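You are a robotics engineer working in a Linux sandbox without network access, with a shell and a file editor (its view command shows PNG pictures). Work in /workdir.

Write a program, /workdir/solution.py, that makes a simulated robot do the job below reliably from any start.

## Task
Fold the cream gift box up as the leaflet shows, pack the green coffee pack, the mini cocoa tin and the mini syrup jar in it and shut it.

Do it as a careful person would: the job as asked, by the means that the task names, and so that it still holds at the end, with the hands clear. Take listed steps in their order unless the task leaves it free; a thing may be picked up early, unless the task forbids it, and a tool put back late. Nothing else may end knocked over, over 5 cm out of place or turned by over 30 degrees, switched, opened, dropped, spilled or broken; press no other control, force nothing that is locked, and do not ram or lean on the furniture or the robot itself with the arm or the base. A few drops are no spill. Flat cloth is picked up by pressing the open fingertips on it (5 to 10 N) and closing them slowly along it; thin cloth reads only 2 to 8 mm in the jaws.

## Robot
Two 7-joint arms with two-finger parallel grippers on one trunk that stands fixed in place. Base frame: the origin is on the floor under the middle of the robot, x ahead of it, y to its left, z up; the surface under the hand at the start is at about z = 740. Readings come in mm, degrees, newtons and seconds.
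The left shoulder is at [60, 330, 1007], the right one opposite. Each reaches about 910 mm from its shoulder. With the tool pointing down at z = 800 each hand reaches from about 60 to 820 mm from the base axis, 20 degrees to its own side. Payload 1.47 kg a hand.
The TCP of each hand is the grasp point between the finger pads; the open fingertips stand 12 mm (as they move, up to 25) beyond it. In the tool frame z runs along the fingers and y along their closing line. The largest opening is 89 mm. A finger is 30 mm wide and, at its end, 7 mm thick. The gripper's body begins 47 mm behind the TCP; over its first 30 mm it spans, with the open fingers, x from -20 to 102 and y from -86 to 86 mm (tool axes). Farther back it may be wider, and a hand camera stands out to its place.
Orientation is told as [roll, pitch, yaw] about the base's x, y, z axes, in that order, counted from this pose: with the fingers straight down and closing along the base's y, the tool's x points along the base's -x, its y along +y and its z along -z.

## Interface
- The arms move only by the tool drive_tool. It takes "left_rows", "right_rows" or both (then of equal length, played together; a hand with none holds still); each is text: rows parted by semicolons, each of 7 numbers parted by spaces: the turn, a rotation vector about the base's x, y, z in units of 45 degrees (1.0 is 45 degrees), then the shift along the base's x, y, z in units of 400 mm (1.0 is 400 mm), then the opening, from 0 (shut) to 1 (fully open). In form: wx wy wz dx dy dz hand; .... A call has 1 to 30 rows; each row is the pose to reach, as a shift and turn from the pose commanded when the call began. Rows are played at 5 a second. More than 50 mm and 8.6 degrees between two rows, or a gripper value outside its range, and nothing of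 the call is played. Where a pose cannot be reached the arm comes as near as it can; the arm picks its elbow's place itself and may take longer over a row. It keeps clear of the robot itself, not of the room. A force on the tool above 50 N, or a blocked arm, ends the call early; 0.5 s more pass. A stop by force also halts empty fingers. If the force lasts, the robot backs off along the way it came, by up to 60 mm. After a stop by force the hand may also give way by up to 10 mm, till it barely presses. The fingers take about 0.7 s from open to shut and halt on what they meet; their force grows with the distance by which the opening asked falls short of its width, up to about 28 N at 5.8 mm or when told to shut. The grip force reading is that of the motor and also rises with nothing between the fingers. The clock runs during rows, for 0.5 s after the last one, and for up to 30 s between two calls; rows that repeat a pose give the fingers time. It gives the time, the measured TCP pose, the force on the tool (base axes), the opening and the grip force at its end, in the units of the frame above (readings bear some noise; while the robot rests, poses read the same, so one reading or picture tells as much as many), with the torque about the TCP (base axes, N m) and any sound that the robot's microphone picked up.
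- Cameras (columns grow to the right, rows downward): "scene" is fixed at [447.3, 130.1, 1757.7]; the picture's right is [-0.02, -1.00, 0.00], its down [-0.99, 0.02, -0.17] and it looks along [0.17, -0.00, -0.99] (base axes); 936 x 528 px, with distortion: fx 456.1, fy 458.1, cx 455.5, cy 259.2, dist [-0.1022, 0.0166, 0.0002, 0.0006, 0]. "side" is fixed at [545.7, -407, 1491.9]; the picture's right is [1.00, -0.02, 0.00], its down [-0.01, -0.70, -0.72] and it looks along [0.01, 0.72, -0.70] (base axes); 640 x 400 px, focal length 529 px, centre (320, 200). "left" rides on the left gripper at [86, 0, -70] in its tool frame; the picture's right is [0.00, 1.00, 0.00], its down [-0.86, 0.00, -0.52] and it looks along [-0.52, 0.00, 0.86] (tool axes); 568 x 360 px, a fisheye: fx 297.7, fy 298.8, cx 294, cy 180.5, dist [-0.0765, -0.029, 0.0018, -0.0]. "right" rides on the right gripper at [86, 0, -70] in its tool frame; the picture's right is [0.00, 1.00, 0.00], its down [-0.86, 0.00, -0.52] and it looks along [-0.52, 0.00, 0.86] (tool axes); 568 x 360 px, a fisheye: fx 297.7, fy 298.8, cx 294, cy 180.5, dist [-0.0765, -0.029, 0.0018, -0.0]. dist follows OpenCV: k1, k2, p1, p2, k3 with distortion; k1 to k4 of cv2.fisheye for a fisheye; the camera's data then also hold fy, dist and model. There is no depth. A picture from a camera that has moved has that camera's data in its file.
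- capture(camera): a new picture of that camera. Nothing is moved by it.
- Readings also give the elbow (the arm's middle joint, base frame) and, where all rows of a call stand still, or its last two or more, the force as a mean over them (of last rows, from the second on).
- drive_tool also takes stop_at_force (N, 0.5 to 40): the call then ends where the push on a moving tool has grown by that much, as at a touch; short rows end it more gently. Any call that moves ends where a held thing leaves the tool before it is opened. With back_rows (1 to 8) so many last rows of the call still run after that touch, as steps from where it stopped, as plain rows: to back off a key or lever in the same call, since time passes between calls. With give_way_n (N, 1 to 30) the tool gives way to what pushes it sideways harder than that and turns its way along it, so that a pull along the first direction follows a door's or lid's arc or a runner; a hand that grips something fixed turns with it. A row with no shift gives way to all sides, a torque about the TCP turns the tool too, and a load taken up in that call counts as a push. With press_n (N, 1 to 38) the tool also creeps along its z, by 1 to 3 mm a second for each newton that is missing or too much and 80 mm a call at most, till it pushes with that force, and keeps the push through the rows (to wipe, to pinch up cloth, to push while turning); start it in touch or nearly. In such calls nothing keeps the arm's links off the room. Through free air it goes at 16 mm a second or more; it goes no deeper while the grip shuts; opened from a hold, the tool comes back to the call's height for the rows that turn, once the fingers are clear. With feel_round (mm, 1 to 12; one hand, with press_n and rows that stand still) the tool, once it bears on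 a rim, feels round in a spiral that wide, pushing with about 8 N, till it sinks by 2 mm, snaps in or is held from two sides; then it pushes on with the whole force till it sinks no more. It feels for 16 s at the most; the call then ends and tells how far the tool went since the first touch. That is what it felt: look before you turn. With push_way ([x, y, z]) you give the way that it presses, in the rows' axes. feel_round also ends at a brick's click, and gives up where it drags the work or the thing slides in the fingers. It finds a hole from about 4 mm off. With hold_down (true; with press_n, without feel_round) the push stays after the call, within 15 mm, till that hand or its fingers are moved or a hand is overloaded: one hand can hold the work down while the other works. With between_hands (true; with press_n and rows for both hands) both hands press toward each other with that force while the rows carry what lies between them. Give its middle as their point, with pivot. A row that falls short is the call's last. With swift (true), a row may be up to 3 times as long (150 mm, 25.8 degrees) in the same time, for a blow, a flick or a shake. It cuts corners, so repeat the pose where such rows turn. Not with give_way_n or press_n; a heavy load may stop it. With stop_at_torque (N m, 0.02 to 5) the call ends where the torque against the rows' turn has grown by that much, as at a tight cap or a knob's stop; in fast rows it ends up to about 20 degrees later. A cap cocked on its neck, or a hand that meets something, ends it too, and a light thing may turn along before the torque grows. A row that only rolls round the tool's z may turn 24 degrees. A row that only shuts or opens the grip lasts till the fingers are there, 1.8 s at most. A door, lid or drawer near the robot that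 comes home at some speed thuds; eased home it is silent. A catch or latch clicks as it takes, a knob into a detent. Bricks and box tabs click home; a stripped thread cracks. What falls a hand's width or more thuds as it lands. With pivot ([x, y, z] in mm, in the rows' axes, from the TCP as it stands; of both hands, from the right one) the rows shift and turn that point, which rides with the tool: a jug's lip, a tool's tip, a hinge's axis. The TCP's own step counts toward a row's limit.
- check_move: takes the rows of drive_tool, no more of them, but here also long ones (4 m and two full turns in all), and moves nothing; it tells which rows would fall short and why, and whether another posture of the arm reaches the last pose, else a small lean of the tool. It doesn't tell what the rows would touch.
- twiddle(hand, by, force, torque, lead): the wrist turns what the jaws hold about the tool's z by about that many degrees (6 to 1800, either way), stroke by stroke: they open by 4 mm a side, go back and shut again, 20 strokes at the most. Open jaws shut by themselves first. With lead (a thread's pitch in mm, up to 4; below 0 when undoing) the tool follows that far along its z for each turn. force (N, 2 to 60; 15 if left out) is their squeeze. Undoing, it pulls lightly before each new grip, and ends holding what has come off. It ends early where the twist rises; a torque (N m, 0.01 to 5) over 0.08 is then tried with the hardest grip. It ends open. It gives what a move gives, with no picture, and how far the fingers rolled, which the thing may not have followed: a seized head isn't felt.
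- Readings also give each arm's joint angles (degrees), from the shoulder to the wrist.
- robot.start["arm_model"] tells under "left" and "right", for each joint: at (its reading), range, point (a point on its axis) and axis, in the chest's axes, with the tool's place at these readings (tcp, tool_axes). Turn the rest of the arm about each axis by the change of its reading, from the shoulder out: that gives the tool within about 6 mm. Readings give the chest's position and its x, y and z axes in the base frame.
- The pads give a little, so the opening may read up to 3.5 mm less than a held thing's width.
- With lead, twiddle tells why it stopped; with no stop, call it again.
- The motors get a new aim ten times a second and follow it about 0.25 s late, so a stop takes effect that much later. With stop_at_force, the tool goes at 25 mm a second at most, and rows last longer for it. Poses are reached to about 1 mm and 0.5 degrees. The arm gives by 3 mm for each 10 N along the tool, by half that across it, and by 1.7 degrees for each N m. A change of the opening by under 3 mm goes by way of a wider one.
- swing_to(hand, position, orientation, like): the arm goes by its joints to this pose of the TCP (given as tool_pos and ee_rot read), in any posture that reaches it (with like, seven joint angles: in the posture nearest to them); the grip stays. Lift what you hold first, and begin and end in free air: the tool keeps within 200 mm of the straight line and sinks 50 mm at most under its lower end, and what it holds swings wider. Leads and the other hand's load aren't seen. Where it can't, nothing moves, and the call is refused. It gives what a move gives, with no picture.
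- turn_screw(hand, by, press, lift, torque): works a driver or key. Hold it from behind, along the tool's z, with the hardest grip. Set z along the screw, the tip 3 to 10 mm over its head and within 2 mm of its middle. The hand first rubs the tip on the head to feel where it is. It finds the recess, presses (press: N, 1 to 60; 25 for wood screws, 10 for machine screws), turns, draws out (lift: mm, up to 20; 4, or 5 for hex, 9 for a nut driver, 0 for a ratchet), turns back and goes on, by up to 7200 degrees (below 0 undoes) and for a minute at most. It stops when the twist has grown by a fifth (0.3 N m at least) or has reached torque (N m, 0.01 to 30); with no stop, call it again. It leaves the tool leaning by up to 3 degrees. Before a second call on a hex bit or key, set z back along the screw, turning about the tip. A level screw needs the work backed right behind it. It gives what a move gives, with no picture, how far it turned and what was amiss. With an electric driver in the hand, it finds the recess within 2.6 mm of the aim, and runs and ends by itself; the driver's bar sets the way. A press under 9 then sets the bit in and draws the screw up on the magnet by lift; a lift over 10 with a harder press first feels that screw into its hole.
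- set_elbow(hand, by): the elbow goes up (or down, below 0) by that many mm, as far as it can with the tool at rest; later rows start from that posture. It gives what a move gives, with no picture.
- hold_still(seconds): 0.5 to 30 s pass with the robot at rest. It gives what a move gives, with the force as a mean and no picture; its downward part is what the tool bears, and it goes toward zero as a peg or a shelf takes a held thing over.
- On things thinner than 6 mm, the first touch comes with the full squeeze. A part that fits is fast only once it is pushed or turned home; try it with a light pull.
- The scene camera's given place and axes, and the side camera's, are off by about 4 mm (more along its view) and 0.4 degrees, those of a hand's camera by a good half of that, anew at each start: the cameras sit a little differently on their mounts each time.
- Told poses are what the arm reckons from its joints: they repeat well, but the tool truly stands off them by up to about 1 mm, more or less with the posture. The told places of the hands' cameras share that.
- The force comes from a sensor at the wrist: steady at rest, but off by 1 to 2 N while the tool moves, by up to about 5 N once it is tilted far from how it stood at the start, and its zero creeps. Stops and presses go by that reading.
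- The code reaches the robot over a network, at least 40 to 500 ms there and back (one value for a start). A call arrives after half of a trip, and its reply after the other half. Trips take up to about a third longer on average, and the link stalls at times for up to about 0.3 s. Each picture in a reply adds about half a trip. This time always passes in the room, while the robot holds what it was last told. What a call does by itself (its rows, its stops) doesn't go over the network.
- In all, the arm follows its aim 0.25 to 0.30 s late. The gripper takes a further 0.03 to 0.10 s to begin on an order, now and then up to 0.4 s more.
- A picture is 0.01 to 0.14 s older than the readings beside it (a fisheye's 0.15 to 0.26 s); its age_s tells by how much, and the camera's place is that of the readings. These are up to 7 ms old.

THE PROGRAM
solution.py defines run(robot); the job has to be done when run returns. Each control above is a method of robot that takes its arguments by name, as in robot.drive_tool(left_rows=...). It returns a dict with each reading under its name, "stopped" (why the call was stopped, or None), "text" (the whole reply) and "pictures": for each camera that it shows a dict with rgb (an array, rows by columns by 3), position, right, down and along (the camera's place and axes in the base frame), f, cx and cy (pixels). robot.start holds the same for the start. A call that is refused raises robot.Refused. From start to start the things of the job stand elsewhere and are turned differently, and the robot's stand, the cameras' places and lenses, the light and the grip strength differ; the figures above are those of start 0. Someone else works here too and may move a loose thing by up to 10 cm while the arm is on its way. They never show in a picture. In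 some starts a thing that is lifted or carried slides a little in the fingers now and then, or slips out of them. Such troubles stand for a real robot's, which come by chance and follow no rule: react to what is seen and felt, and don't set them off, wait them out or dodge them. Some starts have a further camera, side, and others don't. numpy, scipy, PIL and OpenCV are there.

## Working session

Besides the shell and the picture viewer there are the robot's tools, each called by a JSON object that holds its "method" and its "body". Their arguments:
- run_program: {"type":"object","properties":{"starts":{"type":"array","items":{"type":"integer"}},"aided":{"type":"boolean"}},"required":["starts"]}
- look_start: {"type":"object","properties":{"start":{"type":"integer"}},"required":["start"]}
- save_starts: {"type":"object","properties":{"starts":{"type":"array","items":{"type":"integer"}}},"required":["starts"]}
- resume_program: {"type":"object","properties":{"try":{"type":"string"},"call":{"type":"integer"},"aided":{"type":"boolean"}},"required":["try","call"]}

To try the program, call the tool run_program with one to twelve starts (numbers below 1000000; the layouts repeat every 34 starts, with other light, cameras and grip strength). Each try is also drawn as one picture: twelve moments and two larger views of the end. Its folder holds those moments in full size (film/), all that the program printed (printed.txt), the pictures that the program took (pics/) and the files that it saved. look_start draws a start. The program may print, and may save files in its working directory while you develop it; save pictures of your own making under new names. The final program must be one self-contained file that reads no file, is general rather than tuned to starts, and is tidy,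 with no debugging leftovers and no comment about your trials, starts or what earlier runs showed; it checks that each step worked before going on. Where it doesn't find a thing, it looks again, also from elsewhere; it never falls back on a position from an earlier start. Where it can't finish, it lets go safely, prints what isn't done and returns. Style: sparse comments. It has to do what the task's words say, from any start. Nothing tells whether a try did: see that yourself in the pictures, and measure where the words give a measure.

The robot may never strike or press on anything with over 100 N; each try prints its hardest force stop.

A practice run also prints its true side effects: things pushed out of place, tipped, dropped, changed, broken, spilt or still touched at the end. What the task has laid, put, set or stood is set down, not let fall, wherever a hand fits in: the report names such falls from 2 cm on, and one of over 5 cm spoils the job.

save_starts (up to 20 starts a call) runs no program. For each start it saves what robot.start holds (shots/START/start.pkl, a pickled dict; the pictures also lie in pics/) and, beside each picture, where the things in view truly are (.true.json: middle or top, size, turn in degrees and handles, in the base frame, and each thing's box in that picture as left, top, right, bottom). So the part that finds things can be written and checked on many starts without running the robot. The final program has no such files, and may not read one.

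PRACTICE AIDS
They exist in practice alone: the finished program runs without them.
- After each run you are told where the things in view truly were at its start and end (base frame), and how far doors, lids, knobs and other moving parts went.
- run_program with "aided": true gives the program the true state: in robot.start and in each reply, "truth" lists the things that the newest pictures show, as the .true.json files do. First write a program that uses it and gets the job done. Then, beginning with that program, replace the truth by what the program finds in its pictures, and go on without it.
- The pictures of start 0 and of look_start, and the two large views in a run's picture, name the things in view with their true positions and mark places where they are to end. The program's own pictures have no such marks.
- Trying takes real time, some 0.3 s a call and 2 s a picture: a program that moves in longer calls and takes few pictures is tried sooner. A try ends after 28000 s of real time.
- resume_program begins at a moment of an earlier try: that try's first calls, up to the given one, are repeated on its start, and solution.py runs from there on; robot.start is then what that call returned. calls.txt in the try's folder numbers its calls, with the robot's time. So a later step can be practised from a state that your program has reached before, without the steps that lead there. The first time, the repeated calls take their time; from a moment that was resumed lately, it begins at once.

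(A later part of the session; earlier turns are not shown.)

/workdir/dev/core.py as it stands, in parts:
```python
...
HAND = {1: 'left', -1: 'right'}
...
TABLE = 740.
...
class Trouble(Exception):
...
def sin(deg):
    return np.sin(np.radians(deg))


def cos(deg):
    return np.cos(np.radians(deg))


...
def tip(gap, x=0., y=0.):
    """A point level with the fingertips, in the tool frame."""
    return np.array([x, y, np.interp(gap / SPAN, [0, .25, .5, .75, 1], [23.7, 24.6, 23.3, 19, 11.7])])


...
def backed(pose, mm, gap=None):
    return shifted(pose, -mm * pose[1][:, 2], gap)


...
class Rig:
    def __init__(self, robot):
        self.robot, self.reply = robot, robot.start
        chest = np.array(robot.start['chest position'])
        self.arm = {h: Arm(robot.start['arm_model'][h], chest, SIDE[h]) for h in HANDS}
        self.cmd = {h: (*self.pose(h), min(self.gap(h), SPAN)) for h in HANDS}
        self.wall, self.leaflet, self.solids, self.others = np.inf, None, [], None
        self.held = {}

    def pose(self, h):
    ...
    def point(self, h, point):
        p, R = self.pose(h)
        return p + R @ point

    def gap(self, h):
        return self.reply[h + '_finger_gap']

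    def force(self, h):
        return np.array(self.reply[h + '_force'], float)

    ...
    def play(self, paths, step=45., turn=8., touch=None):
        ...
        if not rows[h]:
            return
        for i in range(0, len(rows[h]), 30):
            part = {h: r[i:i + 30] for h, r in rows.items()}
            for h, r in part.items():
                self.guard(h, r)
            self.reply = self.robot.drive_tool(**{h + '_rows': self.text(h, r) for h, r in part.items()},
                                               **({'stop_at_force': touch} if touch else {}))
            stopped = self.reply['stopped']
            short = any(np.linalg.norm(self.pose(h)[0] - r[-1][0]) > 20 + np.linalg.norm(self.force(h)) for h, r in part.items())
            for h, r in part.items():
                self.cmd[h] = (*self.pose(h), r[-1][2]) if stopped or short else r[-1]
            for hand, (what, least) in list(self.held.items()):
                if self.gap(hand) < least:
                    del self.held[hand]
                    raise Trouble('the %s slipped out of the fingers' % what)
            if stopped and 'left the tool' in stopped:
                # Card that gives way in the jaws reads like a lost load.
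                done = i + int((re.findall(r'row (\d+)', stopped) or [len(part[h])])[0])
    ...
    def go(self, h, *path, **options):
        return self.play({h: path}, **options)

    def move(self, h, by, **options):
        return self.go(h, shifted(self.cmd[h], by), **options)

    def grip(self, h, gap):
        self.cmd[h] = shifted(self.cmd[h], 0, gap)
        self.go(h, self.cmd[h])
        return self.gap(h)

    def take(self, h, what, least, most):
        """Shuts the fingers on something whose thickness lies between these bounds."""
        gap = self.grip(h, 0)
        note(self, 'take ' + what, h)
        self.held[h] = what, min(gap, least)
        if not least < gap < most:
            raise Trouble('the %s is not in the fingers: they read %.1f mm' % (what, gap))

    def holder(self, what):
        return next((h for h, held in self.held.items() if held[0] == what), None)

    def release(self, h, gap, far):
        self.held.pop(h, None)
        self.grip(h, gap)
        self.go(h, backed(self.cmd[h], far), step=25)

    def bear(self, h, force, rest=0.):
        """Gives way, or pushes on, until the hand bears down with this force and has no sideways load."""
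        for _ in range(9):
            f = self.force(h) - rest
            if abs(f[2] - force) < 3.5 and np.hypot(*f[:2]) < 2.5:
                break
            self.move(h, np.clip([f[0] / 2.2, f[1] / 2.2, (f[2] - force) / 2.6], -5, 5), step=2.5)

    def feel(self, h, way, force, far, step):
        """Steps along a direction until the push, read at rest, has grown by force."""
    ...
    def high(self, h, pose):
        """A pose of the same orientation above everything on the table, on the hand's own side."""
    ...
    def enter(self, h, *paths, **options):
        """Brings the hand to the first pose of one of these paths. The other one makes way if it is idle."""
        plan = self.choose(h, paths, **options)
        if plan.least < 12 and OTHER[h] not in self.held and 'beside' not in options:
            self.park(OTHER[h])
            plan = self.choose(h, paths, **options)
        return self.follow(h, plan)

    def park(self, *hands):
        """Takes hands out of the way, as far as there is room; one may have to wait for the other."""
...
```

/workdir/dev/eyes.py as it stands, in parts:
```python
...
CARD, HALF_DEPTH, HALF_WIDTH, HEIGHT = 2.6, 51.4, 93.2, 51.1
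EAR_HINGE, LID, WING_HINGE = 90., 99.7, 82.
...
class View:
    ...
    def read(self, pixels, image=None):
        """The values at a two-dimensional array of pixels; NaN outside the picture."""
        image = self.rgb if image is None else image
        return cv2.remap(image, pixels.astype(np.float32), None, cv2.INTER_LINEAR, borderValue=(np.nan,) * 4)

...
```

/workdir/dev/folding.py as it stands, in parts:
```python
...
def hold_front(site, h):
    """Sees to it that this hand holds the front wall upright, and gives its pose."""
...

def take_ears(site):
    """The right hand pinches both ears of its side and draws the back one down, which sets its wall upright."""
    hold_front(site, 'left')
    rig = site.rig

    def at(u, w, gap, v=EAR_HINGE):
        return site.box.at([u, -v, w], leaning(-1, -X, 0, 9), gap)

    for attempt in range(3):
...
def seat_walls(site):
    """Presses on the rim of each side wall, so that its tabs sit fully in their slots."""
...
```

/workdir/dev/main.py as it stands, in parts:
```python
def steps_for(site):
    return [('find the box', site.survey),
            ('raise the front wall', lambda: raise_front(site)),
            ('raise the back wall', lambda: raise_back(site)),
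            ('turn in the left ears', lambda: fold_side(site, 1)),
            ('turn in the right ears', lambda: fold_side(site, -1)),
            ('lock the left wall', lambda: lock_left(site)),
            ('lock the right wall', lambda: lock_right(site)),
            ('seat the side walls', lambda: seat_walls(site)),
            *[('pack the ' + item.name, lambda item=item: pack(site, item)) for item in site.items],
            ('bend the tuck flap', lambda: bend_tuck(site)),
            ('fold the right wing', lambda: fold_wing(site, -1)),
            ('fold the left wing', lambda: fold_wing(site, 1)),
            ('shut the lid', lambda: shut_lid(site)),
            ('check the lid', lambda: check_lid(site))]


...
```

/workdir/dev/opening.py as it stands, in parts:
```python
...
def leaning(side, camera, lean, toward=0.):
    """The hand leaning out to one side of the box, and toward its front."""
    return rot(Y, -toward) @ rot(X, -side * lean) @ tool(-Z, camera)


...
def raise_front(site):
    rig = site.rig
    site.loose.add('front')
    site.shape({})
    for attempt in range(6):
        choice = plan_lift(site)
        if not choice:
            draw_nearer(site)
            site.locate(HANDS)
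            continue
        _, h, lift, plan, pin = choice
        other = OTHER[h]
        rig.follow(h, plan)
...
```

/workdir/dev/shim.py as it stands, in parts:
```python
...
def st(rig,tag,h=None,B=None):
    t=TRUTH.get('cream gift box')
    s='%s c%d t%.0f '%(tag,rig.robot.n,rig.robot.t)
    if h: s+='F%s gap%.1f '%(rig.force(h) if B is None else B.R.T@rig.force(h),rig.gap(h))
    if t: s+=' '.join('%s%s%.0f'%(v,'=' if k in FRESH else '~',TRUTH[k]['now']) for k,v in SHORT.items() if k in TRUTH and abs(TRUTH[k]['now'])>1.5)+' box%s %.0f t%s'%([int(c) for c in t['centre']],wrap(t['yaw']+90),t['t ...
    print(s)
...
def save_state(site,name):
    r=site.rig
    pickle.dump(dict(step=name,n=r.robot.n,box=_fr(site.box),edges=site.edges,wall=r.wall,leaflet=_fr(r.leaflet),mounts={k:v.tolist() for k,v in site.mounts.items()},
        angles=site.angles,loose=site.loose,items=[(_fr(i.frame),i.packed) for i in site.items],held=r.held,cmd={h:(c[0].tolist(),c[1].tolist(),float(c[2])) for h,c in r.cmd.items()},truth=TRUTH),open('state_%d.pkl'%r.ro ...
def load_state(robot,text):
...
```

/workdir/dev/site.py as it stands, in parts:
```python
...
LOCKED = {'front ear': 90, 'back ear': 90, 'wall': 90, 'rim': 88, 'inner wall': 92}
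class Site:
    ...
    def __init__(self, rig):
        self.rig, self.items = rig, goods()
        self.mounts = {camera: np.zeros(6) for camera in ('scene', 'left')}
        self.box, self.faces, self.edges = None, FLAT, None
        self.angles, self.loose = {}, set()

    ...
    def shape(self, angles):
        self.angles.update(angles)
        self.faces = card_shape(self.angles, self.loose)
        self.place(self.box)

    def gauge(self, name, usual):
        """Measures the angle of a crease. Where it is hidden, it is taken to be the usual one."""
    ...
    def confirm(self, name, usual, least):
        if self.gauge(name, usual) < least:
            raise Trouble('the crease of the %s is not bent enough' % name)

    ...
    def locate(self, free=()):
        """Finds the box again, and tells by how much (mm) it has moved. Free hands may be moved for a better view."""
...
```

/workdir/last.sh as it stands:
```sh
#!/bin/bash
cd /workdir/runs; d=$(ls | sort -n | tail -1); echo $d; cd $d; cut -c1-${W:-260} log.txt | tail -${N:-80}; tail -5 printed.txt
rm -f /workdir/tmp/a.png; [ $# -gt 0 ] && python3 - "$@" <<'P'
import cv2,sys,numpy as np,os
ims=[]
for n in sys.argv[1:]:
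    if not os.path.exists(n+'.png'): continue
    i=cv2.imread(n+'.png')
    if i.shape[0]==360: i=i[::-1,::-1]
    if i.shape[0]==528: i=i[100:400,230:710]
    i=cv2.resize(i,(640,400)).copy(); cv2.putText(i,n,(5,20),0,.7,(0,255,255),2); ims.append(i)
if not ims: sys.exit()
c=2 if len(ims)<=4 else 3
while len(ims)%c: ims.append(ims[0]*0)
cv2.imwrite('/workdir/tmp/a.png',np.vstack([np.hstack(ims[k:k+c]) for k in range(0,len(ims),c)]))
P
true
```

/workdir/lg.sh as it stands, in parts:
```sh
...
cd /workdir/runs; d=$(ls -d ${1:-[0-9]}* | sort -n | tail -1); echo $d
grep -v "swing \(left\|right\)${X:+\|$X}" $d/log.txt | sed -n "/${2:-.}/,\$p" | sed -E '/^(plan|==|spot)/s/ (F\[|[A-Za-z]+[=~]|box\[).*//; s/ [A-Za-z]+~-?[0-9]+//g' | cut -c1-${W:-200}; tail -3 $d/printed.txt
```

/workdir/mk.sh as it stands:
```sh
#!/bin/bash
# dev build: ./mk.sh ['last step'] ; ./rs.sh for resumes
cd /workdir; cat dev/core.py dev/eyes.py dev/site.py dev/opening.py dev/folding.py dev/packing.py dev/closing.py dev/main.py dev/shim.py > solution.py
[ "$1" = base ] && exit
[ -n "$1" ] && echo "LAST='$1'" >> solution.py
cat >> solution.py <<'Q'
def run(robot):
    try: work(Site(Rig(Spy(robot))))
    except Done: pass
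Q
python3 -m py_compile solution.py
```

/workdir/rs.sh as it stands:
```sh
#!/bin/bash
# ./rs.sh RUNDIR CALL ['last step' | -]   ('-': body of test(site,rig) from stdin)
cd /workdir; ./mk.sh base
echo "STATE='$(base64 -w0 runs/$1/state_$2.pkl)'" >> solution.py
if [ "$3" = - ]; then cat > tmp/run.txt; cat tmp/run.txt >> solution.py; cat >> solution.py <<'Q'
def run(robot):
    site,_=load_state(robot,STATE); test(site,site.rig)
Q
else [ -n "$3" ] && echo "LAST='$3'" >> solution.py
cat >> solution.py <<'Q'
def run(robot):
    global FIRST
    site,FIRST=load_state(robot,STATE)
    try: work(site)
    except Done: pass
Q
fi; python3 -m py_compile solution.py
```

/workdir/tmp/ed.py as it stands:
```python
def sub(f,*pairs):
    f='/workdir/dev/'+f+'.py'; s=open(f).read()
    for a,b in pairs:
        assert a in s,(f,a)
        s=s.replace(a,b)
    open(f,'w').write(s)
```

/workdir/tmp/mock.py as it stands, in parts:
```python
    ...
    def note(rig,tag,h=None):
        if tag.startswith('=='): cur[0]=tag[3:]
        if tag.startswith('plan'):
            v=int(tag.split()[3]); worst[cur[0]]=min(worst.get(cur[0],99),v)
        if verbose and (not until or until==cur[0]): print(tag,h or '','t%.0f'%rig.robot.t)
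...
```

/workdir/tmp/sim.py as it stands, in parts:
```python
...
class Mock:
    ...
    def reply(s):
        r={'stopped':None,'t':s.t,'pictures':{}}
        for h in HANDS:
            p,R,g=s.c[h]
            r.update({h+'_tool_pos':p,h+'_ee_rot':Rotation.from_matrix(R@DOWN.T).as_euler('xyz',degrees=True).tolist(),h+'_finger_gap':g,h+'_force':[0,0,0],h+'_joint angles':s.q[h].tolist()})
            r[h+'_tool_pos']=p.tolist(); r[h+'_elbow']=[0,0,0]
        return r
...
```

```bash
cd /workdir; for r in 033 034 035; do echo == $r; grep -v swing runs/${r}_start0/log.txt | grep -E "^(down|shut|rim|press|   !|top|seat|over)" | sed -E 's/ [A-Za-z]+~-?[0-9]+//g; s/ (Lfe|Lbe|Rfe|Rbe)=[0-9]+//g' | cut -c1-170 | head -48; done; grep -n "^def \|^[A-Z_]* *=" dev/eyes.py | head -40; sed -n '1,20p' dev/opening.py
```

```text
== 033
   ! call 0  {'taken': ''}
   ! call 6  {'taken': ''}
   ! call 16  {'taken': ''}
over c17 t223 F[0.1 2.2 0.1] gap9.6 Lo=90 Lt=13 Li=11 Ro=36 box[462, -14, 742] 0 t1
over c18 t224 F[-0.3  1.4  1.8] gap19.7 Lo=90 Lt=31 Li=13 Ro=36 box[462, -15, 741] 0 t0
over c19 t225 F[ 0.1 -0.5  2.7] gap28.7 Lo=90 Lt=53 Li=13 Ro=36 box[462, -15, 741] 0 t0
over c20 t226 F[-0.8 -0.3  1.9] gap35.7 Lo=88 Lt=76 Li=12 Ro=36 box[462, -15, 741] 0 t0
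over c21 t227 F[-0.5 -0.3  1.8] gap35.7 Lo=88 Lt=84 Li=11 Ro=36 box[462, -15, 741] 0 t0
down c22 t228 F[-1.7 -0.8  2.9] gap36.0 Lo=88 Lt=98 Li=16 Ro=36 box[462, -15, 741] 0 t0
down c23 t229 F[-0.1 -0.8  2.6] gap36.0 Lo=88 Lt=98 Li=36 Ro=36 box[462, -15, 741] 0 t0
down c24 t230 F[ 0.2 -1.4  1.5] gap36.0 Lo=88 Lt=98 Li=48 Ro=35 box[462, -14, 741] 0 t0
   ! call 25  {'taken': ''}
   ! call 26  {'taken': ''}
shut c27 t231 F[ 0.2 -2.6 -0.2] gap28.1 Lo=89 Lt=98 Li=54 Ro=35 box[462, -14, 741] 0 t0
shut c28 t232 F[ 0.1 -0.4 -0.2] gap22.9 Lo=89 Lt=97 Li=62 Ro=35 box[462, -14, 742] 0 t0
shut c29 t234 F[-0.7  2.5  2.4] gap15.7 Lo=89 Lt=76 Li=95 Ro=34 box[462, -14, 741] 0 t0
shut c30 t236 F[-0.2  3.5  1.6] gap9.9 Lo=90 Lt=79 Li=100 Ro=34 box[462, -15, 741] 0 t0
   ! call 31  {'heard': 'click'}
shut c31 t242 F[-0.6  3.4  2. ] gap9.6 Lo=90 Lt=80 Li=100 Ro=34 box[462, -15, 741] 0 t0
   ! call 32  {'taken': ''}
   ! call 35  {'taken': ''}
   ! call 45  {'taken': ''}
over c46 t259 F[-0.2 -2.   0.1] gap9.9 Lo=90 Lt=80 Li=100 Ro=90 Rt=13 Ri=10 box[462, -17, 743] 0 t1
over c47 t260 F[ 0.2 -1.   1.7] gap20.3 Lo=90 Lt=80 Li=100 Ro=90 Rt=28 Ri=13 box[462, -16, 741] 0 t0
over c48 t261 F[-0.4 -0.4  2.6] gap27.5 Lo=90 Lt=80 Li=100 Ro=90 Rt=55 Ri=12 box[462, -16, 741] 0 t0
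over c49 t262 F[-1.2  0.7  2.7] gap36.0 Lo=90 Lt=80 Li=100 Ro=90 Rt=77 Ri=10 box[462, -17, 741] 0 t0
over c50 t263 F[-0.7  0.4  2.8] gap36.0 Lo=90 Lt=80 Li=100 Ro=90 Rt=83 Ri=12 box[462, -17, 741] 0 t0
down c51 t264 F[-1.9  1.   2.7] gap36.0 Lo=90 Lt=80 Li=100 Ro=90 Rt=87 Ri=35 box[463, -17, 741] 0 t0
down c52 t265 F[-0.3  1.2  2.8] gap36.0 Lo=90 Lt=80 Li=100 Ro=90 Rt=88 Ri=50 box[463, -17, 741] 0 t0
down c53 t266 F[-1.1  1.2  1.6] gap36.0 Lo=90 Lt=80 Li=100 Ro=90 Rt=88 Ri=62 box[463, -17, 741] 0 t0
   ! call 54  {'taken': ''}
   ! call 55  {'taken': ''}
shut c56 t267 F[-0.7  2.   0.6] gap28.4 Lo=90 Lt=80 Li=100 Ro=89 Rt=88 Ri=67 box[463, -18, 741] 0 t0
shut c57 t268 F[-0.1  1.1  0.7] gap21.2 Lo=90 Lt=80 Li=100 Ro=89 Rt=88 Ri=75 box[463, -18, 742] 0 t0
   ! call 58 stopped in row 3 (right hand): the held thing left the tool; the commanded pose is now the {}
== 034
shut c1 t280 F[-1.3 -1.5  1.8] gap9.6 Lo=90 Lt=80 Li=100 Ro=90 Rt=71 Ri=109 box[463, -16, 741] 0 t0
shut c2 t281 F[-1.  -1.4  2.6] gap9.6 Lo=90 Lt=80 Li=100 Ro=90 Rt=71 Ri=109 box[463, -16, 741] 0 t0
== 035
   ! call 5  {'heard': 'click'}
press [ -4.1 -88.4  57. ] c6 t299 F[-4.5 -1.9 13.1] gap0.0 Lo=89 Lt=81 Li=98 Ro=90 Rt=80 Ri=99 box[463, -15, 741] 0 t0
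press [ -4.  -88.3  56.8] c7 t299 F[-5.2 -2.9 15.8] gap0.0 Lo=89 Lt=81 Li=98 Ro=90 Rt=82 Ri=98 box[463, -15, 741] 0 t0
press [ -4.1 -88.2  56.3] c8 t300 F[-6.8 -4.3 21.1] gap0.0 Lo=89 Lt=81 Li=98 Ro=90 Rt=84 Ri=96 box[463, -15, 741] 0 t0
press [ -4.  -87.9  56. ] c9 t301 F[-8.6 -6.  26.6] gap0.0 Lo=89 Lt=81 Li=98 Ro=91 Rt=86 Ri=93 box[464, -15, 741] 0 t0
press [ -3.9 -87.8  55.8] c10 t302 F[-10.2  -6.4  31.8] gap0.0 Lo=89 Lt=81 Li=98 Ro=91 Rt=88 Ri=92 box[464, -15, 741] 0 t0
press [-3.6 88.8 55.5] c17 t309 F[-2.3  0.3  7.3] gap0.0 F=83 Lo=90 Lt=83 Li=96 Rt=88 box[463, -15, 741] 0 t0
press [-3.6 88.5 55.2] c18 t309 F[-2.8  0.5  9.1] gap0.0 F=83 Lo=90 Lt=86 Li=93 Rt=88 box[464, -15, 741] 0 t0
press [-3.4 88.4 55. ] c19 t310 F[-4.4  0.9 13.2] gap0.0 F=83 B=85 Lo=90 Lt=88 Li=92 Rt=88 box[464, -15, 741] 0 t0
press [-3.3 88.3 54.8] c20 t311 F[-5.8  0.5 17.1] gap0.0 F=84 B=85 Lo=90 Lt=88 Li=91 Rt=88 box[464, -15, 741] 0 t0
press [-3.3 88.3 54.7] c21 t312 F[-7.2  0.8 21. ] gap0.0 F=84 B=85 Lo=90 Lt=89 Li=90 Rt=88 box[464, -15, 741] 0 t0
8:def mirrored(half):
12:def panels():
31:def card_shape(angles, loose=()):
41:def prism(outline, height):
47:def ring(face, step):
57:def yellowness(rgb):
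132:def met(views, faces, frame):
139:def fit(views, faces, frame, reach=12., calibrate=False):
242:def goods():


def lowest(R, gap):
    """How far the lowest fingertip corner lies below the tip's middle."""
    return -min((R @ [x, y, 0])[2] for x in (-15, 15) for y in (-gap / 2 - 6, gap / 2 + 6))


def leaning(side, camera, lean, toward=0.):
    """The hand leaning out to one side of the box, and toward its front."""
    return rot(Y, -toward) @ rot(X, -side * lean) @ tool(-Z, camera)


def pin_path(box, x, y, R):
    pin = box.at([x, y, CARD + 4 + lowest(R, 0)], R, 0)
    return [backed(pin, 60), pin]


class Lift:
    """Gets the fingers' narrow sides under the edge of the front wall, which lies flat, and raises it.
```

```bash
cd /workdir; ./last.sh a1 a2 a3 a4 >/dev/null; sed -n '/^def card_shape/,/^class/p' dev/eyes.py | head -70; grep -n "HALF_DEPTH, \|^HALF\|^EAR\|^CARD\|^HEIGHT" dev/*.py | head
```

```text
def card_shape(angles, loose=()):
    """The faces of the box with its creases at these angles, each with whether it hangs on no loose crease."""
    placed, firm, faces = {None: WORLD}, {None: True}, []
    for name, parent, hinge, axis, outline in panels():
        hinge, turn = np.array([*hinge, CARD / 2]), rot(axis, angles.get(name, 0))
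        placed[name], firm[name] = placed[parent].sub(hinge - turn @ hinge, turn), firm[parent] and name not in loose
        faces += [(placed[name].out([(x, y, z) for x, y in outline]), firm[name]) for z in (0, CARD)]
    return faces


def prism(outline, height):
    low, high = (np.array([(x, y, z) for x, y in outline], float) for z in (0, height))
    sides = [np.array([low[k - 1], low[k], high[k], high[k - 1]]) for k in range(len(low))]
    return [(face, True) for face in [low, high] + sides]


def ring(face, step):
    """Points along the edges of a face, and the way each edge runs."""
    points, ways = [], []
    for a, b in zip(face, np.roll(face, -1, 0)):
        n = int(np.linalg.norm(b - a) / step) + 1
        points += [a + (b - a) * (k + .5) / n for k in range(n)]
        ways += [unit(b - a)] * n
    return np.array(points), np.array(ways)


def yellowness(rgb):
    """Low on the blue table and higher on everything that lies on it, in light and shade alike."""
    level = np.log(rgb + 6)
    return (level[..., 0] + level[..., 1]) / 2 - level[..., 2]


class View:
dev/eyes.py:4:CARD, HALF_DEPTH, HALF_WIDTH, HEIGHT = 2.6, 51.4, 93.2, 51.1
dev/eyes.py:5:EAR_HINGE, LID, WING_HINGE = 90., 99.7, 82.
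dev/eyes.py:16:    yield 'front', 'base', (-HALF_DEPTH, 0), Y, mirrored([(-91, 3), (-94, 8), (-102, 11), (-102, 91), (-51, 91)])
dev/eyes.py:17:    yield 'back', 'base', (HALF_DEPTH, 0), -Y, mirrored([(51, 90), (top, 90)])
dev/folding.py:54:    hinge = np.array([end * HALF_DEPTH, side * EAR_HINGE, CARD / 2])
dev/opening.py:212:    return box.at([-HALF_DEPTH, y, CARD / 2 + 13 + lowest(R, 0)], R, gap)
dev/opening.py:230:    return turned(grip, box.out([-HALF_DEPTH, 0, CARD / 2]), box.R @ Y, angle - 90)
```

View /workdir/tmp/a.png

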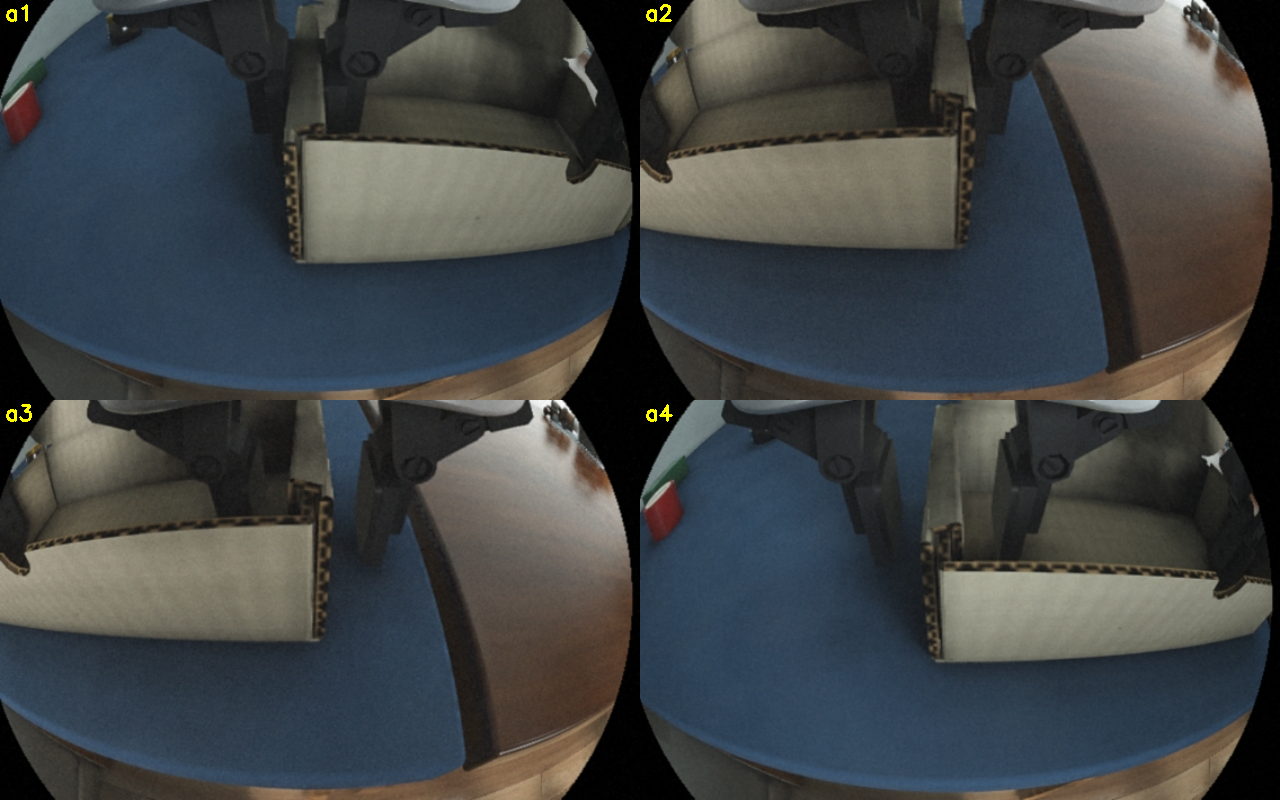

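```bash
cd /workdir
cat tmp/ed.py; python3 - <<'P'
import sys; sys.path.insert(0,'tmp')
from ed import sub
sub('core',
("        self.held = {}\n","        self.held, self.clicks = {}, 0\n"),
("            stopped = self.reply['stopped']\n","            stopped = self.reply['stopped']\n            self.clicks += 'click' in str(self.reply.get('heard'))\n"))
s=open('dev/folding.py').read()
a=s.index('def take_ears'); 
s=s[:a]+'''def draw_down(site, h, floor, rest, forward=0.):
    """Moves a pinch down, free of sideways load, until the fingertips are this low or the push is high."""
    rig, R = site.rig, site.box.R
    for _ in range(14):
        f = R.T @ (rig.force(h) - rest)
        if rig.point(h, tip(0))[2] < TABLE + floor or f[2] > 41:
            break
        rig.move(h, R @ [f[0] / 5 - forward, np.clip(f[1] / 2, -2, 2), -5 if f[2] < 22 else -2.5], step=3)
    rig.bear(h, 5, rest)


def take_ears(site):
    """The right hand pinches both ears of its side and draws the back one down, which sets its wall upright."""
    hold_front(site, 'left')
    rig = site.rig

    def at(u, w, gap, v=EAR_HINGE):
        return site.box.at([u, -v, w], leaning(-1, -X, 0, 9), gap)

    for attempt in range(3):
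        site.locate()
        rig.enter('right', [at(7, 80, 30, 96), at(7, 26, 30), at(0, 0, 0)])
        rig.go('right', at(7, 27, 30, 96), step=20, touch=15)
        rest = rig.force('right')
        rig.go('right', at(7, 27, 10), step=4)
        rig.take('right', 'pair of ears', 1.5, 6.5)
        draw_down(site, 'right', max(8, 28 - .75 * (90 - site.angles['back'])), rest, 1)
        note(rig, 'ears', 'right')
        if site.gauge('back', 86) > 80:
            rig.release('left', 24, 90)
            site.locate()
            return site.confirm('front', 90, 80)
        rig.release('right', 30, 70)
        site.gauge('back', 68)
    raise Trouble('the back wall could not be drawn upright')


def roll_over(site, side):
    """Stands a side wall up, rolls its inner wall over the ears and presses the tabs into their slots."""
    rig, box, h = site.rig, site.box, HAND[side]

    def at(v, w, gap, lean=0, point=None, u=-4):
        return box.at([u, side * v, w], leaning(side, -X, lean, 8), gap, point)

    def heel(v, w, lean):
        return at(v, w, 0, lean, tip(0, 0, -side * 13) - 10 * Z, -12)

    def inner(v, w, lean, gap, u=-12):
        return at(v, w, gap, lean, tip(gap, 0, -side * (gap / 2 + 3)), u)

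    rise = [heel(HALF_WIDTH + r * cos(a), r * sin(a), lean) for a, r, lean in
            ((14, 130, 20), (18, 102, 24), (30, 98, 30), (45, 96, 34), (60, 96, 32), (75, 96, 28), (88, 96, 25))]
    over = [inner(90 - r * sin(a) + 5 * cos(a), 54 + r * cos(a), lean, gap) for a, r, lean, gap in
            ((20, 38, 20, 10), (40, 35, 15, 20), (60, 31, 10, 28), (80, 28, 5, 36), (90, 27, 0, 36))]
    sprung = [heel(150, 28, 20), heel(125, 45, 15), inner(100, 62, 8, 20), inner(80, 60, 0, 36), over[-1]]
    clicks = rig.clicks
    for path in (sprung if h + ' rim' in site.angles else rise + over, sprung, sprung):
        rig.enter(h, path + [at(84, 18, 36)])
        rig.go(h, *path[:-5], step=14)
        rig.go(h, *path[-5:], *[inner(63, w, 0, 36, -4) for w in (42, 30, 18)], step=8)
        note(rig, 'down', h)
        site.shape({h + ' ' + part: angle for part, angle in LOCKED.items()})
        rest = rig.force(h)
        rig.go(h, *[at(EAR_HINGE - .25 * (gap - 10), 18, gap) for gap in (28, 28, 20, 20, 14, 14, 10, 10)], step=4)
        if rig.grip(h, 6.3) < 11.5:
            note(rig, 'squeezed', h)
            draw_down(site, h, 13, rest)
        note(rig, 'drawn', h)
        rig.grip(h, 16)
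        rig.go(h, at(89, 16, 30), at(89, 66, 30), step=15)
        rig.grip(h, 0)
        note(rig, 'let go', h)
        rest = rig.force(h)
        rig.go(h, at(89, 60, 0), step=10)
        if rig.feel(h, -Z, 3, 8, 2):
            rig.bear(h, 26, rest)
        note(rig, 'rim at %.1f' % (rig.point(h, tip(0))[2] - TABLE), h)
        rig.go(h, at(89, 64, 0), at(89, 100, 0), step=15)
        if rig.clicks > clicks:
            return site.locked.add(h)
    raise Trouble('the tabs of the %s wall did not click home' % h)


def hold_side(site, side):
    rig, h = site.rig, HAND[side]
    site.locate()
    astride = site.box.at([-12, side * EAR_HINGE, 38], leaning(side, -X, 0, 16), 28)
    rig.enter(h, [backed(astride, 50), astride])
    rig.go(h, astride, step=25, touch=15)
    rig.take(h, 'side wall', 8, 11.5)
    rig.move(h, -3 * Z)


def lock_left(site):
    if 'left' not in site.locked:
        take_ears(site)
        roll_over(site, 1)


def lock_right(site):
    rig = site.rig
    if 'right' not in site.locked:
        hold_side(site, 1)
        if rig.holder('pair of ears'):
            rig.release('right', 30, 90)
        site.loose.discard('front')
        site.shape({'front': 84, 'back': 85})
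        site.locate()
        roll_over(site, -1)
        rig.release('left', 28, 70)
    rig.park('right')
'''
open('dev/folding.py','w').write(s)
sub('site',("self.angles, self.loose = {}, set()","self.angles, self.loose, self.locked = {}, set(), set()"))
sub('main',("            ('seat the side walls', lambda: seat_walls(site)),\n",""))
sub('shim',("angles=site.angles,loose=site.loose,","angles=site.angles,loose=site.loose,locked=site.locked,"),("    site.shape({})\n    return site","    site.locked=d.get('locked',set()); site.shape({})\n    return site"),
("s+='F%s gap%.1f '%(rig.force(h) if B is None else B.R.T@rig.force(h),rig.gap(h))","s+='F%s gap%.1f/%.1f '%(rig.force(h) if B is None else B.R.T@rig.force(h),rig.gap(h),rig.reply.get(h+'_finger_force',0))"))
P
grep -n "loose" dev/*.py | grep -v shim; cat dev/packing.py dev/closing.py
```

```text
def sub(f,*pairs):
    f='/workdir/dev/'+f+'.py'; s=open(f).read()
    for a,b in pairs:
        assert a in s,(f,a)
        s=s.replace(a,b)
    open(f,'w').write(s)
dev/eyes.py:31:def card_shape(angles, loose=()):
dev/eyes.py:32:    """The faces of the box with its creases at these angles, each with whether it hangs on no loose crease."""
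dev/eyes.py:36:        placed[name], firm[name] = placed[parent].sub(hinge - turn @ hinge, turn), firm[parent] and name not in loose
dev/folding.py:48:    site.loose.add('lid')
dev/folding.py:200:        site.loose.discard('front')
dev/opening.py:134:    site.loose.add('front')
dev/site.py:14:        self.angles, self.loose, self.locked = {}, set(), set()
dev/site.py:107:        self.faces = card_shape(self.angles, self.loose)


def grasp(frame, item, lean, width, floor=0.):
    """The left hand astride an item that stands at a frame, leaning to that frame's -x."""
    return frame.at([0, 0, floor + item.size[2] - 14], leaning(1, -X, 0, lean), min(width + 20, SPAN))


def slot_of(site, item):
    return site.box.sub([*item.slot, 0])


def carry_path(site, pick, put):
    """Low, and round the open lid."""
    gate = site.box.out([np.clip(400 - site.box.o[0], -25, 25), 250, 0])
    up, over = shifted(pick, CARRY * Z), shifted(put, CARRY * Z)
    gate[2] = up[0][2]
    first, second = (np.linalg.norm(gate - pose[0]) for pose in (up, over))
    return [up, (gate, *between(up, over, first / (first + second))[1:]), over]


def grasps(site, item, turns, leans):
    """The ways to take an item (heading, lean, width) that keep fingers and camera off its neighbours, roomiest first."""
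    found = []
    for turn, lean in itertools.product(turns, leans):
        heading = wrap(turn + (site.box.yaw if item.round else item.frame.yaw))
        width = item.size[0] if turn % 180 else item.size[1]
        points = [(x, y * (width / 2 + 20), 0) for x in (-22, 0, 15) for y in (-1, 1)]
        points += [(x, y, 0) for x in (-100, -130) for y in (-22, 22)] * (lean > 20)
        room = site.clearance(Frame.flat(*item.frame.o[:2], heading).out(points), item).min()
        if room > 0:
            found.append((min(room, 12) - .3 * lean - .03 * abs(wrap(heading - site.box.yaw - 30)), heading, lean, width))
    return [way[1:] for way in sorted(found, reverse=True)]


def free_spot(site, item):
    """A clear place beside the box, within easy reach."""
    spots = [site.box.out([x, y, 0]) for x in range(-40, 161, 20) for y in range(220, 341, 20)]
    return max((spot for spot in spots if spot[0] > site.edges[0] + 50),
               key=lambda spot: min(site.clearance(spot, item), 95) - .1 * np.linalg.norm(spot - site.box.out([0, 260, 0])))


def plan_pick(site, item):
    """A grasp and a plan that take an item to its slot, or else to a spot where it is easier to take."""
    options = []
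    for direct in (True, False):
        turns = range(0, 360, 30) if item.round else range(0, 360, 180 if direct else 90)
        ways, paths = grasps(site, item, turns, (16, 26) if direct else (5, 16, 28, 40))[:8], []
        spots = [None if direct else Frame.flat(*free_spot(site, item)[:2], 0 if width == item.size[1] else 80) for _, _, width in ways]
        for (heading, lean, width), spot in zip(ways, spots):
            pick = grasp(Frame.flat(*item.frame.o[:2], heading), item, lean, width)
            put = grasp(spot or slot_of(site, item), item, lean, width)
            carry = carry_path(site, pick, put) if direct else [shifted(pose, CARRY * Z) for pose in (pick, put)]
            paths.append([shifted(pick, HOVER * Z), pick, *carry, put])
        if paths:
            plan = site.rig.choose('left', paths, enough=12)
            options.append((min(plan.least, 12) + 4 * direct, plan, ways[plan.number], spots[plan.number]))
            if plan.least > 8:
                break
    if not options:
        raise Trouble('there is no room to take the ' + item.name)
    return max(options, key=lambda option: option[0])[1:]


def set_down(site, put, width):
    """Lowers the load until it bears, lets go and backs off."""
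    rig = site.rig
    rig.go('left', shifted(put, 22 * Z, 0), step=12, touch=8)
    if rig.feel('left', -Z, 2, 32, 2) is None:
        raise Trouble('the load met no floor')
    note(rig, 'down at %.1f' % (rig.cmd['left'][0] - put[0])[2], 'left')
    rig.release('left', width + 7, 90)


def pack(site, item):
    rig = site.rig
    for attempt in range(6):
        site.find(item)
        plan, (heading, lean, width), spot = plan_pick(site, item)
        rig.follow('left', plan)
        before = item.frame
        if not site.spot(item, site.look('left')):
            rig.park('left')
            continue
        turn = 0 if item.round else wrap(2 * (item.frame.yaw - before.yaw)) / 2
        if np.linalg.norm(item.frame.o - before.o) > 12 or abs(turn) > 12:
            continue
        pick = grasp(Frame.flat(*item.frame.o[:2], heading + turn), item, lean, width)
        rig.go('left', shifted(pick, 50 * Z), step=25)
        rig.go('left', pick, step=12, touch=8)
        rig.take('left', item.name, width - 5, width + 4)
        if spot:
            put = grasp(spot, item, lean, width)
            rig.go('left', *[shifted(pose, CARRY * Z, 0) for pose in (pick, put)], step=25)
            set_down(site, put, width)
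            continue
        carry = carry_path(site, pick, grasp(slot_of(site, item), item, lean, width, CARD))
        rig.go('left', *[shifted(pose, 0, 0) for pose in carry[:2]], step=25)
        site.locate()
        put = grasp(slot_of(site, item), item, lean, width, CARD)
        rig.go('left', shifted(put, CARRY * Z, 0), step=25)
        set_down(site, put, width)
        item.packed = True
        return
    raise Trouble('the %s could not be taken' % item.name)


def lid_frame(box, opening):
    """x from the hinge along the lid, z out of its inner face."""
    return box.sub([HALF_DEPTH + HEIGHT * cos(85), 0, CARD / 2 + HEIGHT * sin(85)], rot(Y, opening - 180))


def tuck_frame(box, angle):
    return lid_frame(box, 95).sub([LID, 0, 0], rot(Y, -angle))


def bend_tuck(site):
    """Bends the tuck flap just so far that its spring will hold the lid shut."""
    hold_side(site, 1)
    rig, box = site.rig, site.box

    def at(angle, gap, y=-58):
        return tuck_frame(box, angle).at([24, y, 0], tool(Y, -X), gap)

    start = site.angles.get('tuck', 0)
    rig.enter('right', [at(start, 36, -150), at(start, 36), at(60, 0), at(114, 0)])
    rig.go('right', at(start, 36), step=20, touch=10)
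    rig.take('right', 'tuck flap', 1.2, 5)
    rig.go('right', *[at(a, 0) for a in (15, 30, 45, 60, 75, 90, 102, 114, 100, 85, 70, 58) if a > start])
    site.shape({'tuck': 58})
    rig.release('right', 30, 95)
    rig.release('left', 24, 50)


def fold_wing(site, side):
    """Folds a wing flat onto the lid, so that it springs back to square. The other hand holds the lid by its tuck."""
    site.locate()
    rig, h, other = site.rig, HAND[side], HAND[-side]
    lid = lid_frame(site.box, 95)

    def at(angle):
        along, normal = cos(angle) * side * Y + sin(angle) * Z, cos(angle) * Z - sin(angle) * side * Y
        yaw = np.interp(angle, [0, 90, 170], [-15, 0, 25])
        R = tool(-side * Y - np.tan(np.radians(yaw)) * Z - .2 * X, X)
        return lid.at([58, side * WING_HINGE, 0] + 31 * along - (stand_off(R, normal) + CARD / 2) * normal, R, 0)

    sweep = [at(a) for a in (-25, *range(0, 161, 20), 170, 180)]
    astride = tuck_frame(site.box, 58).at([9, side * 40, 0], tool(-X, -side * Y), 32)
    rig.enter(other, [backed(astride, 60), astride])
    rig.go(other, astride, step=25, touch=10)
    rig.take(other, 'tuck flap', 1.2, 5)
    rig.move(other, -3 * Z)
    rig.enter(h, [backed(sweep[0], 50)] + sweep)
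    rig.go(h, *sweep, step=10, turn=5)
    note(rig, 'wing', h)
    rig.go(h, *sweep[-2:3:-1], step=20)
    rig.go(h, backed(rig.cmd[h], 60), step=25)
    rig.release(other, 24, 60)
    rig.park(other)
    site.look_from(site.box.out([0, 50 * side, 0]), [-X, rot(Z, -35) @ -X], 280)
    site.confirm(h + ' wing', 92, 45)


def lid_path(box, camera):
    def slant(opening):
        return np.clip(40, 65 - opening, 97 - opening)

    def at(opening, x, z, gap, finger):
        R = tool([-cos(slant(opening)), 0, sin(slant(opening))], camera)
        return lid_frame(box, opening).at([x, 10, z], R, gap, tip(gap, 0, finger * np.sign(R[2, 1]) * gap / 2))

    def corner(opening, bend, wide=0.):
        gap = (27 * sin(bend) + CARD) / cos(slant(opening)) + wide
        return at(opening, LID + 27 * cos(bend) + CARD / 2, 27 * sin(bend), gap, 1)

    take = [backed(corner(95, 56, 16), 55), corner(95, 56, 16), corner(95, 75, 10), corner(93, 90, 4)]
    swing = [corner(opening, 100) for opening in (85, 75, 65, 55, 45, 36, 29, 23, 18)]
    return take + swing + [at(opening, LID - 30, -CARD / 2, 60, -1) for opening in (17, 8, 0)]


def shut_lid(site):
    """The right hand takes the corner of lid and tuck between its fingers; the left one backs the box."""
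    site.locate()
    rig, box = site.rig, site.box
    plan = rig.enter('right', *[lid_path(box, camera) for camera in (-Y, Y)])
    R = rot(Z, -25) @ leaning(1, X, 60, -15)
    stop = box.at([HALF_DEPTH + 4.5 + stand_off(R, -X), 22, 33], R, 0)
    way = [shifted(stop, box.R @ by) for by in ([25, 50, 50], [12, 0, 0], [0, 0, 0])]
    rig.enter('left', way, beside=plan)
    rig.go('left', *way[1:], step=20)
    rig.go('right', *plan.path[1:-3], step=9, turn=4)
    note(rig, 'lid', 'right')
    rig.go('right', *plan.path[-3:], step=6, turn=4, touch=30)
    note(rig, 'lid', 'right')
    rig.go('right', backed(rig.cmd['right'], 50), step=12)
    rig.go('left', *way[1::-1], step=20)
    site.shape({'back': 91, 'lid': 88, 'tuck': 92})


def check_lid(site):
    """Feels the lid's height near its front edge."""
    rig = site.rig
    over = site.box.at([-30, 0, 78], leaning(-1, -Y, 0), 0)
    rig.enter('right', [backed(over, 30), over])
    rig.go('right', over, step=20, touch=5)
    if rig.feel('right', -Z, 1.5, 30, 1.5) is None:
        raise Trouble('the lid was not felt')
    height = rig.point('right', tip(0))[2] - TABLE
    note(rig, 'lid at %.1f' % height, 'right')
    rig.go('right', backed(over, 30))
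    if height > 62:
        raise Trouble('the lid is not shut')
```

```bash
cd /workdir; ./rs.sh 050_start8 137
```

```text
(no output)
```

{"method": "resume_program", "body": {"try": "050_start8", "call": 137, "aided": true}}

```text
start 8: the program ran to its end; ended at 656 s after 272 calls; force stops 0; side effects: none; picture: runs/052_start8/film.png
truly, at the start (base frame, mm): cream gift box middle [552.0, 104.0, 741.0], turned -81.0 degrees; green coffee pack middle [606.0, 448.0, 756.0], turned 88.0 degrees; cream gift box inside top [556.0, 105.0, 743.0], turned -81.0 degrees; mini cocoa tin middle [523.0, 353.0, 758.0], turned -46.0 degrees; mini syrup jar middle [669.0, 302.0, 760.0], turned 159.0 degrees; cream gift box right front ear middle [494.0, -18.0, 741.0], turned to -0.0 degrees (shut 90.0, open 0.0); cream gift box right wall top middle [574.0, -42.0, 741.0], turned to -0.0 degrees (shut 90.0, open 0.0); cream gift box right outer wall middle [570.0, -14.0, 741.0], turned to -0.0 degrees (shut 90.0, open 0.0); cream gift box right inner wall middle [578.0, -70.0, 741.0], turned to 0.0 degrees (shut 90.0, open 0.0); cream gift box front wall middle [476.0, 93.0, 741.0], turned to 0.0 degrees (shut 90.0, open 0.0); cream gift box right back ear middle [643.0, 4.0, 741.0], turned to 0.0 degrees (shut 90.0, open 0.0); cream gift box back wall middle [628.0, 115.0, 741.0], turned to -0.0 degrees (shut 90.0, open 0.0); cream gift box left inner wall middle [526.0, 278.0, 741.0], turned to 0.0 degrees (shut 90.0, open 0.0); cream gift box left front ear middle [461.0, 204.0, 741.0], turned to -0.0 degrees (shut 90.0, open 0.0); cream gift box left wall top middle [530.0, 250.0, 741.0], turned to -0.0 degrees (shut 90.0, open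 0.0); cream gift box left outer wall middle [534.0, 222.0, 741.0], turned to -0.0 degrees (shut 90.0, open 0.0)
truly, at the end (base frame, mm): cream gift box middle [424.0, -21.0, 741.0], turned -88.0 degrees; green coffee pack middle [432.0, 26.0, 759.0], turned -87.0 degrees; cream gift box inside top [428.0, -21.0, 743.0], turned -88.0 degrees; mini cocoa tin middle [450.0, -31.0, 761.0], turned -76.0 degrees; mini syrup jar middle [415.0, -76.0, 763.0], turned 131.0 degrees; cream gift box left lid wing middle [420.0, 61.0, 807.0], turned to 89.0 degrees (shut 90.0, open 0.0); cream gift box left wall top middle [421.0, 69.0, 792.0], turned to 90.9 degrees (shut 90.0, open 0.0); cream gift box left front ear middle [389.0, 68.0, 768.0], turned to 89.4 degrees (shut 90.0, open 0.0); cream gift box left outer wall middle [421.0, 72.0, 767.0], turned to 89.4 degrees (shut 90.0, open 0.0); cream gift box left inner wall middle [421.0, 65.0, 768.0], turned to 88.3 degrees (shut 90.0, open 0.0); cream gift box tuck flap middle [380.0, -23.0, 868.0], turned to -16.3 degrees (shut 90.0, open 0.0); cream gift box right lid wing middle [425.0, -103.0, 807.0], turned to 89.5 degrees (shut 90.0, open 0.0); cream gift box left back ear middle [450.0, 70.0, 765.0], turned to 89.4 degrees (shut 90.0, open 0.0); cream gift box right wall top middle [427.0, -111.0, 792.0], turned to 93.3 degrees (shut 90.0, open 0.0); cream gift box right front ear middle [395.0, -112.0, 768.0], turned to 89.4 degrees (shut 90.0, open 0.0); cream gift box right outer wall middle [427.0, -115.0, 767.0], turned to 89.4 degrees (shut 90.0, open 0.0)
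truly, parts that move: cream gift box right front ear turns from 90 (shut) to 0 (open) degrees: -0 at the start, -0 to 154.8 on the way, 89.4 at the end; cream gift box right wall top turns from 90 (shut) to 0 (open) degrees: -0 at the start, -0 to 95 on the way, 93.3 at the end; cream gift box right outer wall turns from 90 (shut) to 0 (open) degrees: -0 at the start, -0 to 90.5 on the way, 89.4 at the end; cream gift box right inner wall turns from 90 (shut) to 0 (open) degrees: 0 at the start, 0 to 108.8 on the way, 85.5 at the end; cream gift box front wall turns from 90 (shut) to 0 (open) degrees: 0 at the start, 0 to 92.4 on the way, 84.3 at the end; cream gift box right back ear turns from 90 (shut) to 0 (open) degrees: 0 at the start, -0.7 to 147.4 on the way, 89.4 at the end; cream gift box back wall turns from 90 (shut) to 0 (open) degrees: -0 at the start, -0 to 139.8 on the way, 91.1 at the end; cream gift box left inner wall turns from 90 (shut) to 0 (open) degrees: 0 at the start, 0 to 108.9 on the way, 88.3 at the end
```

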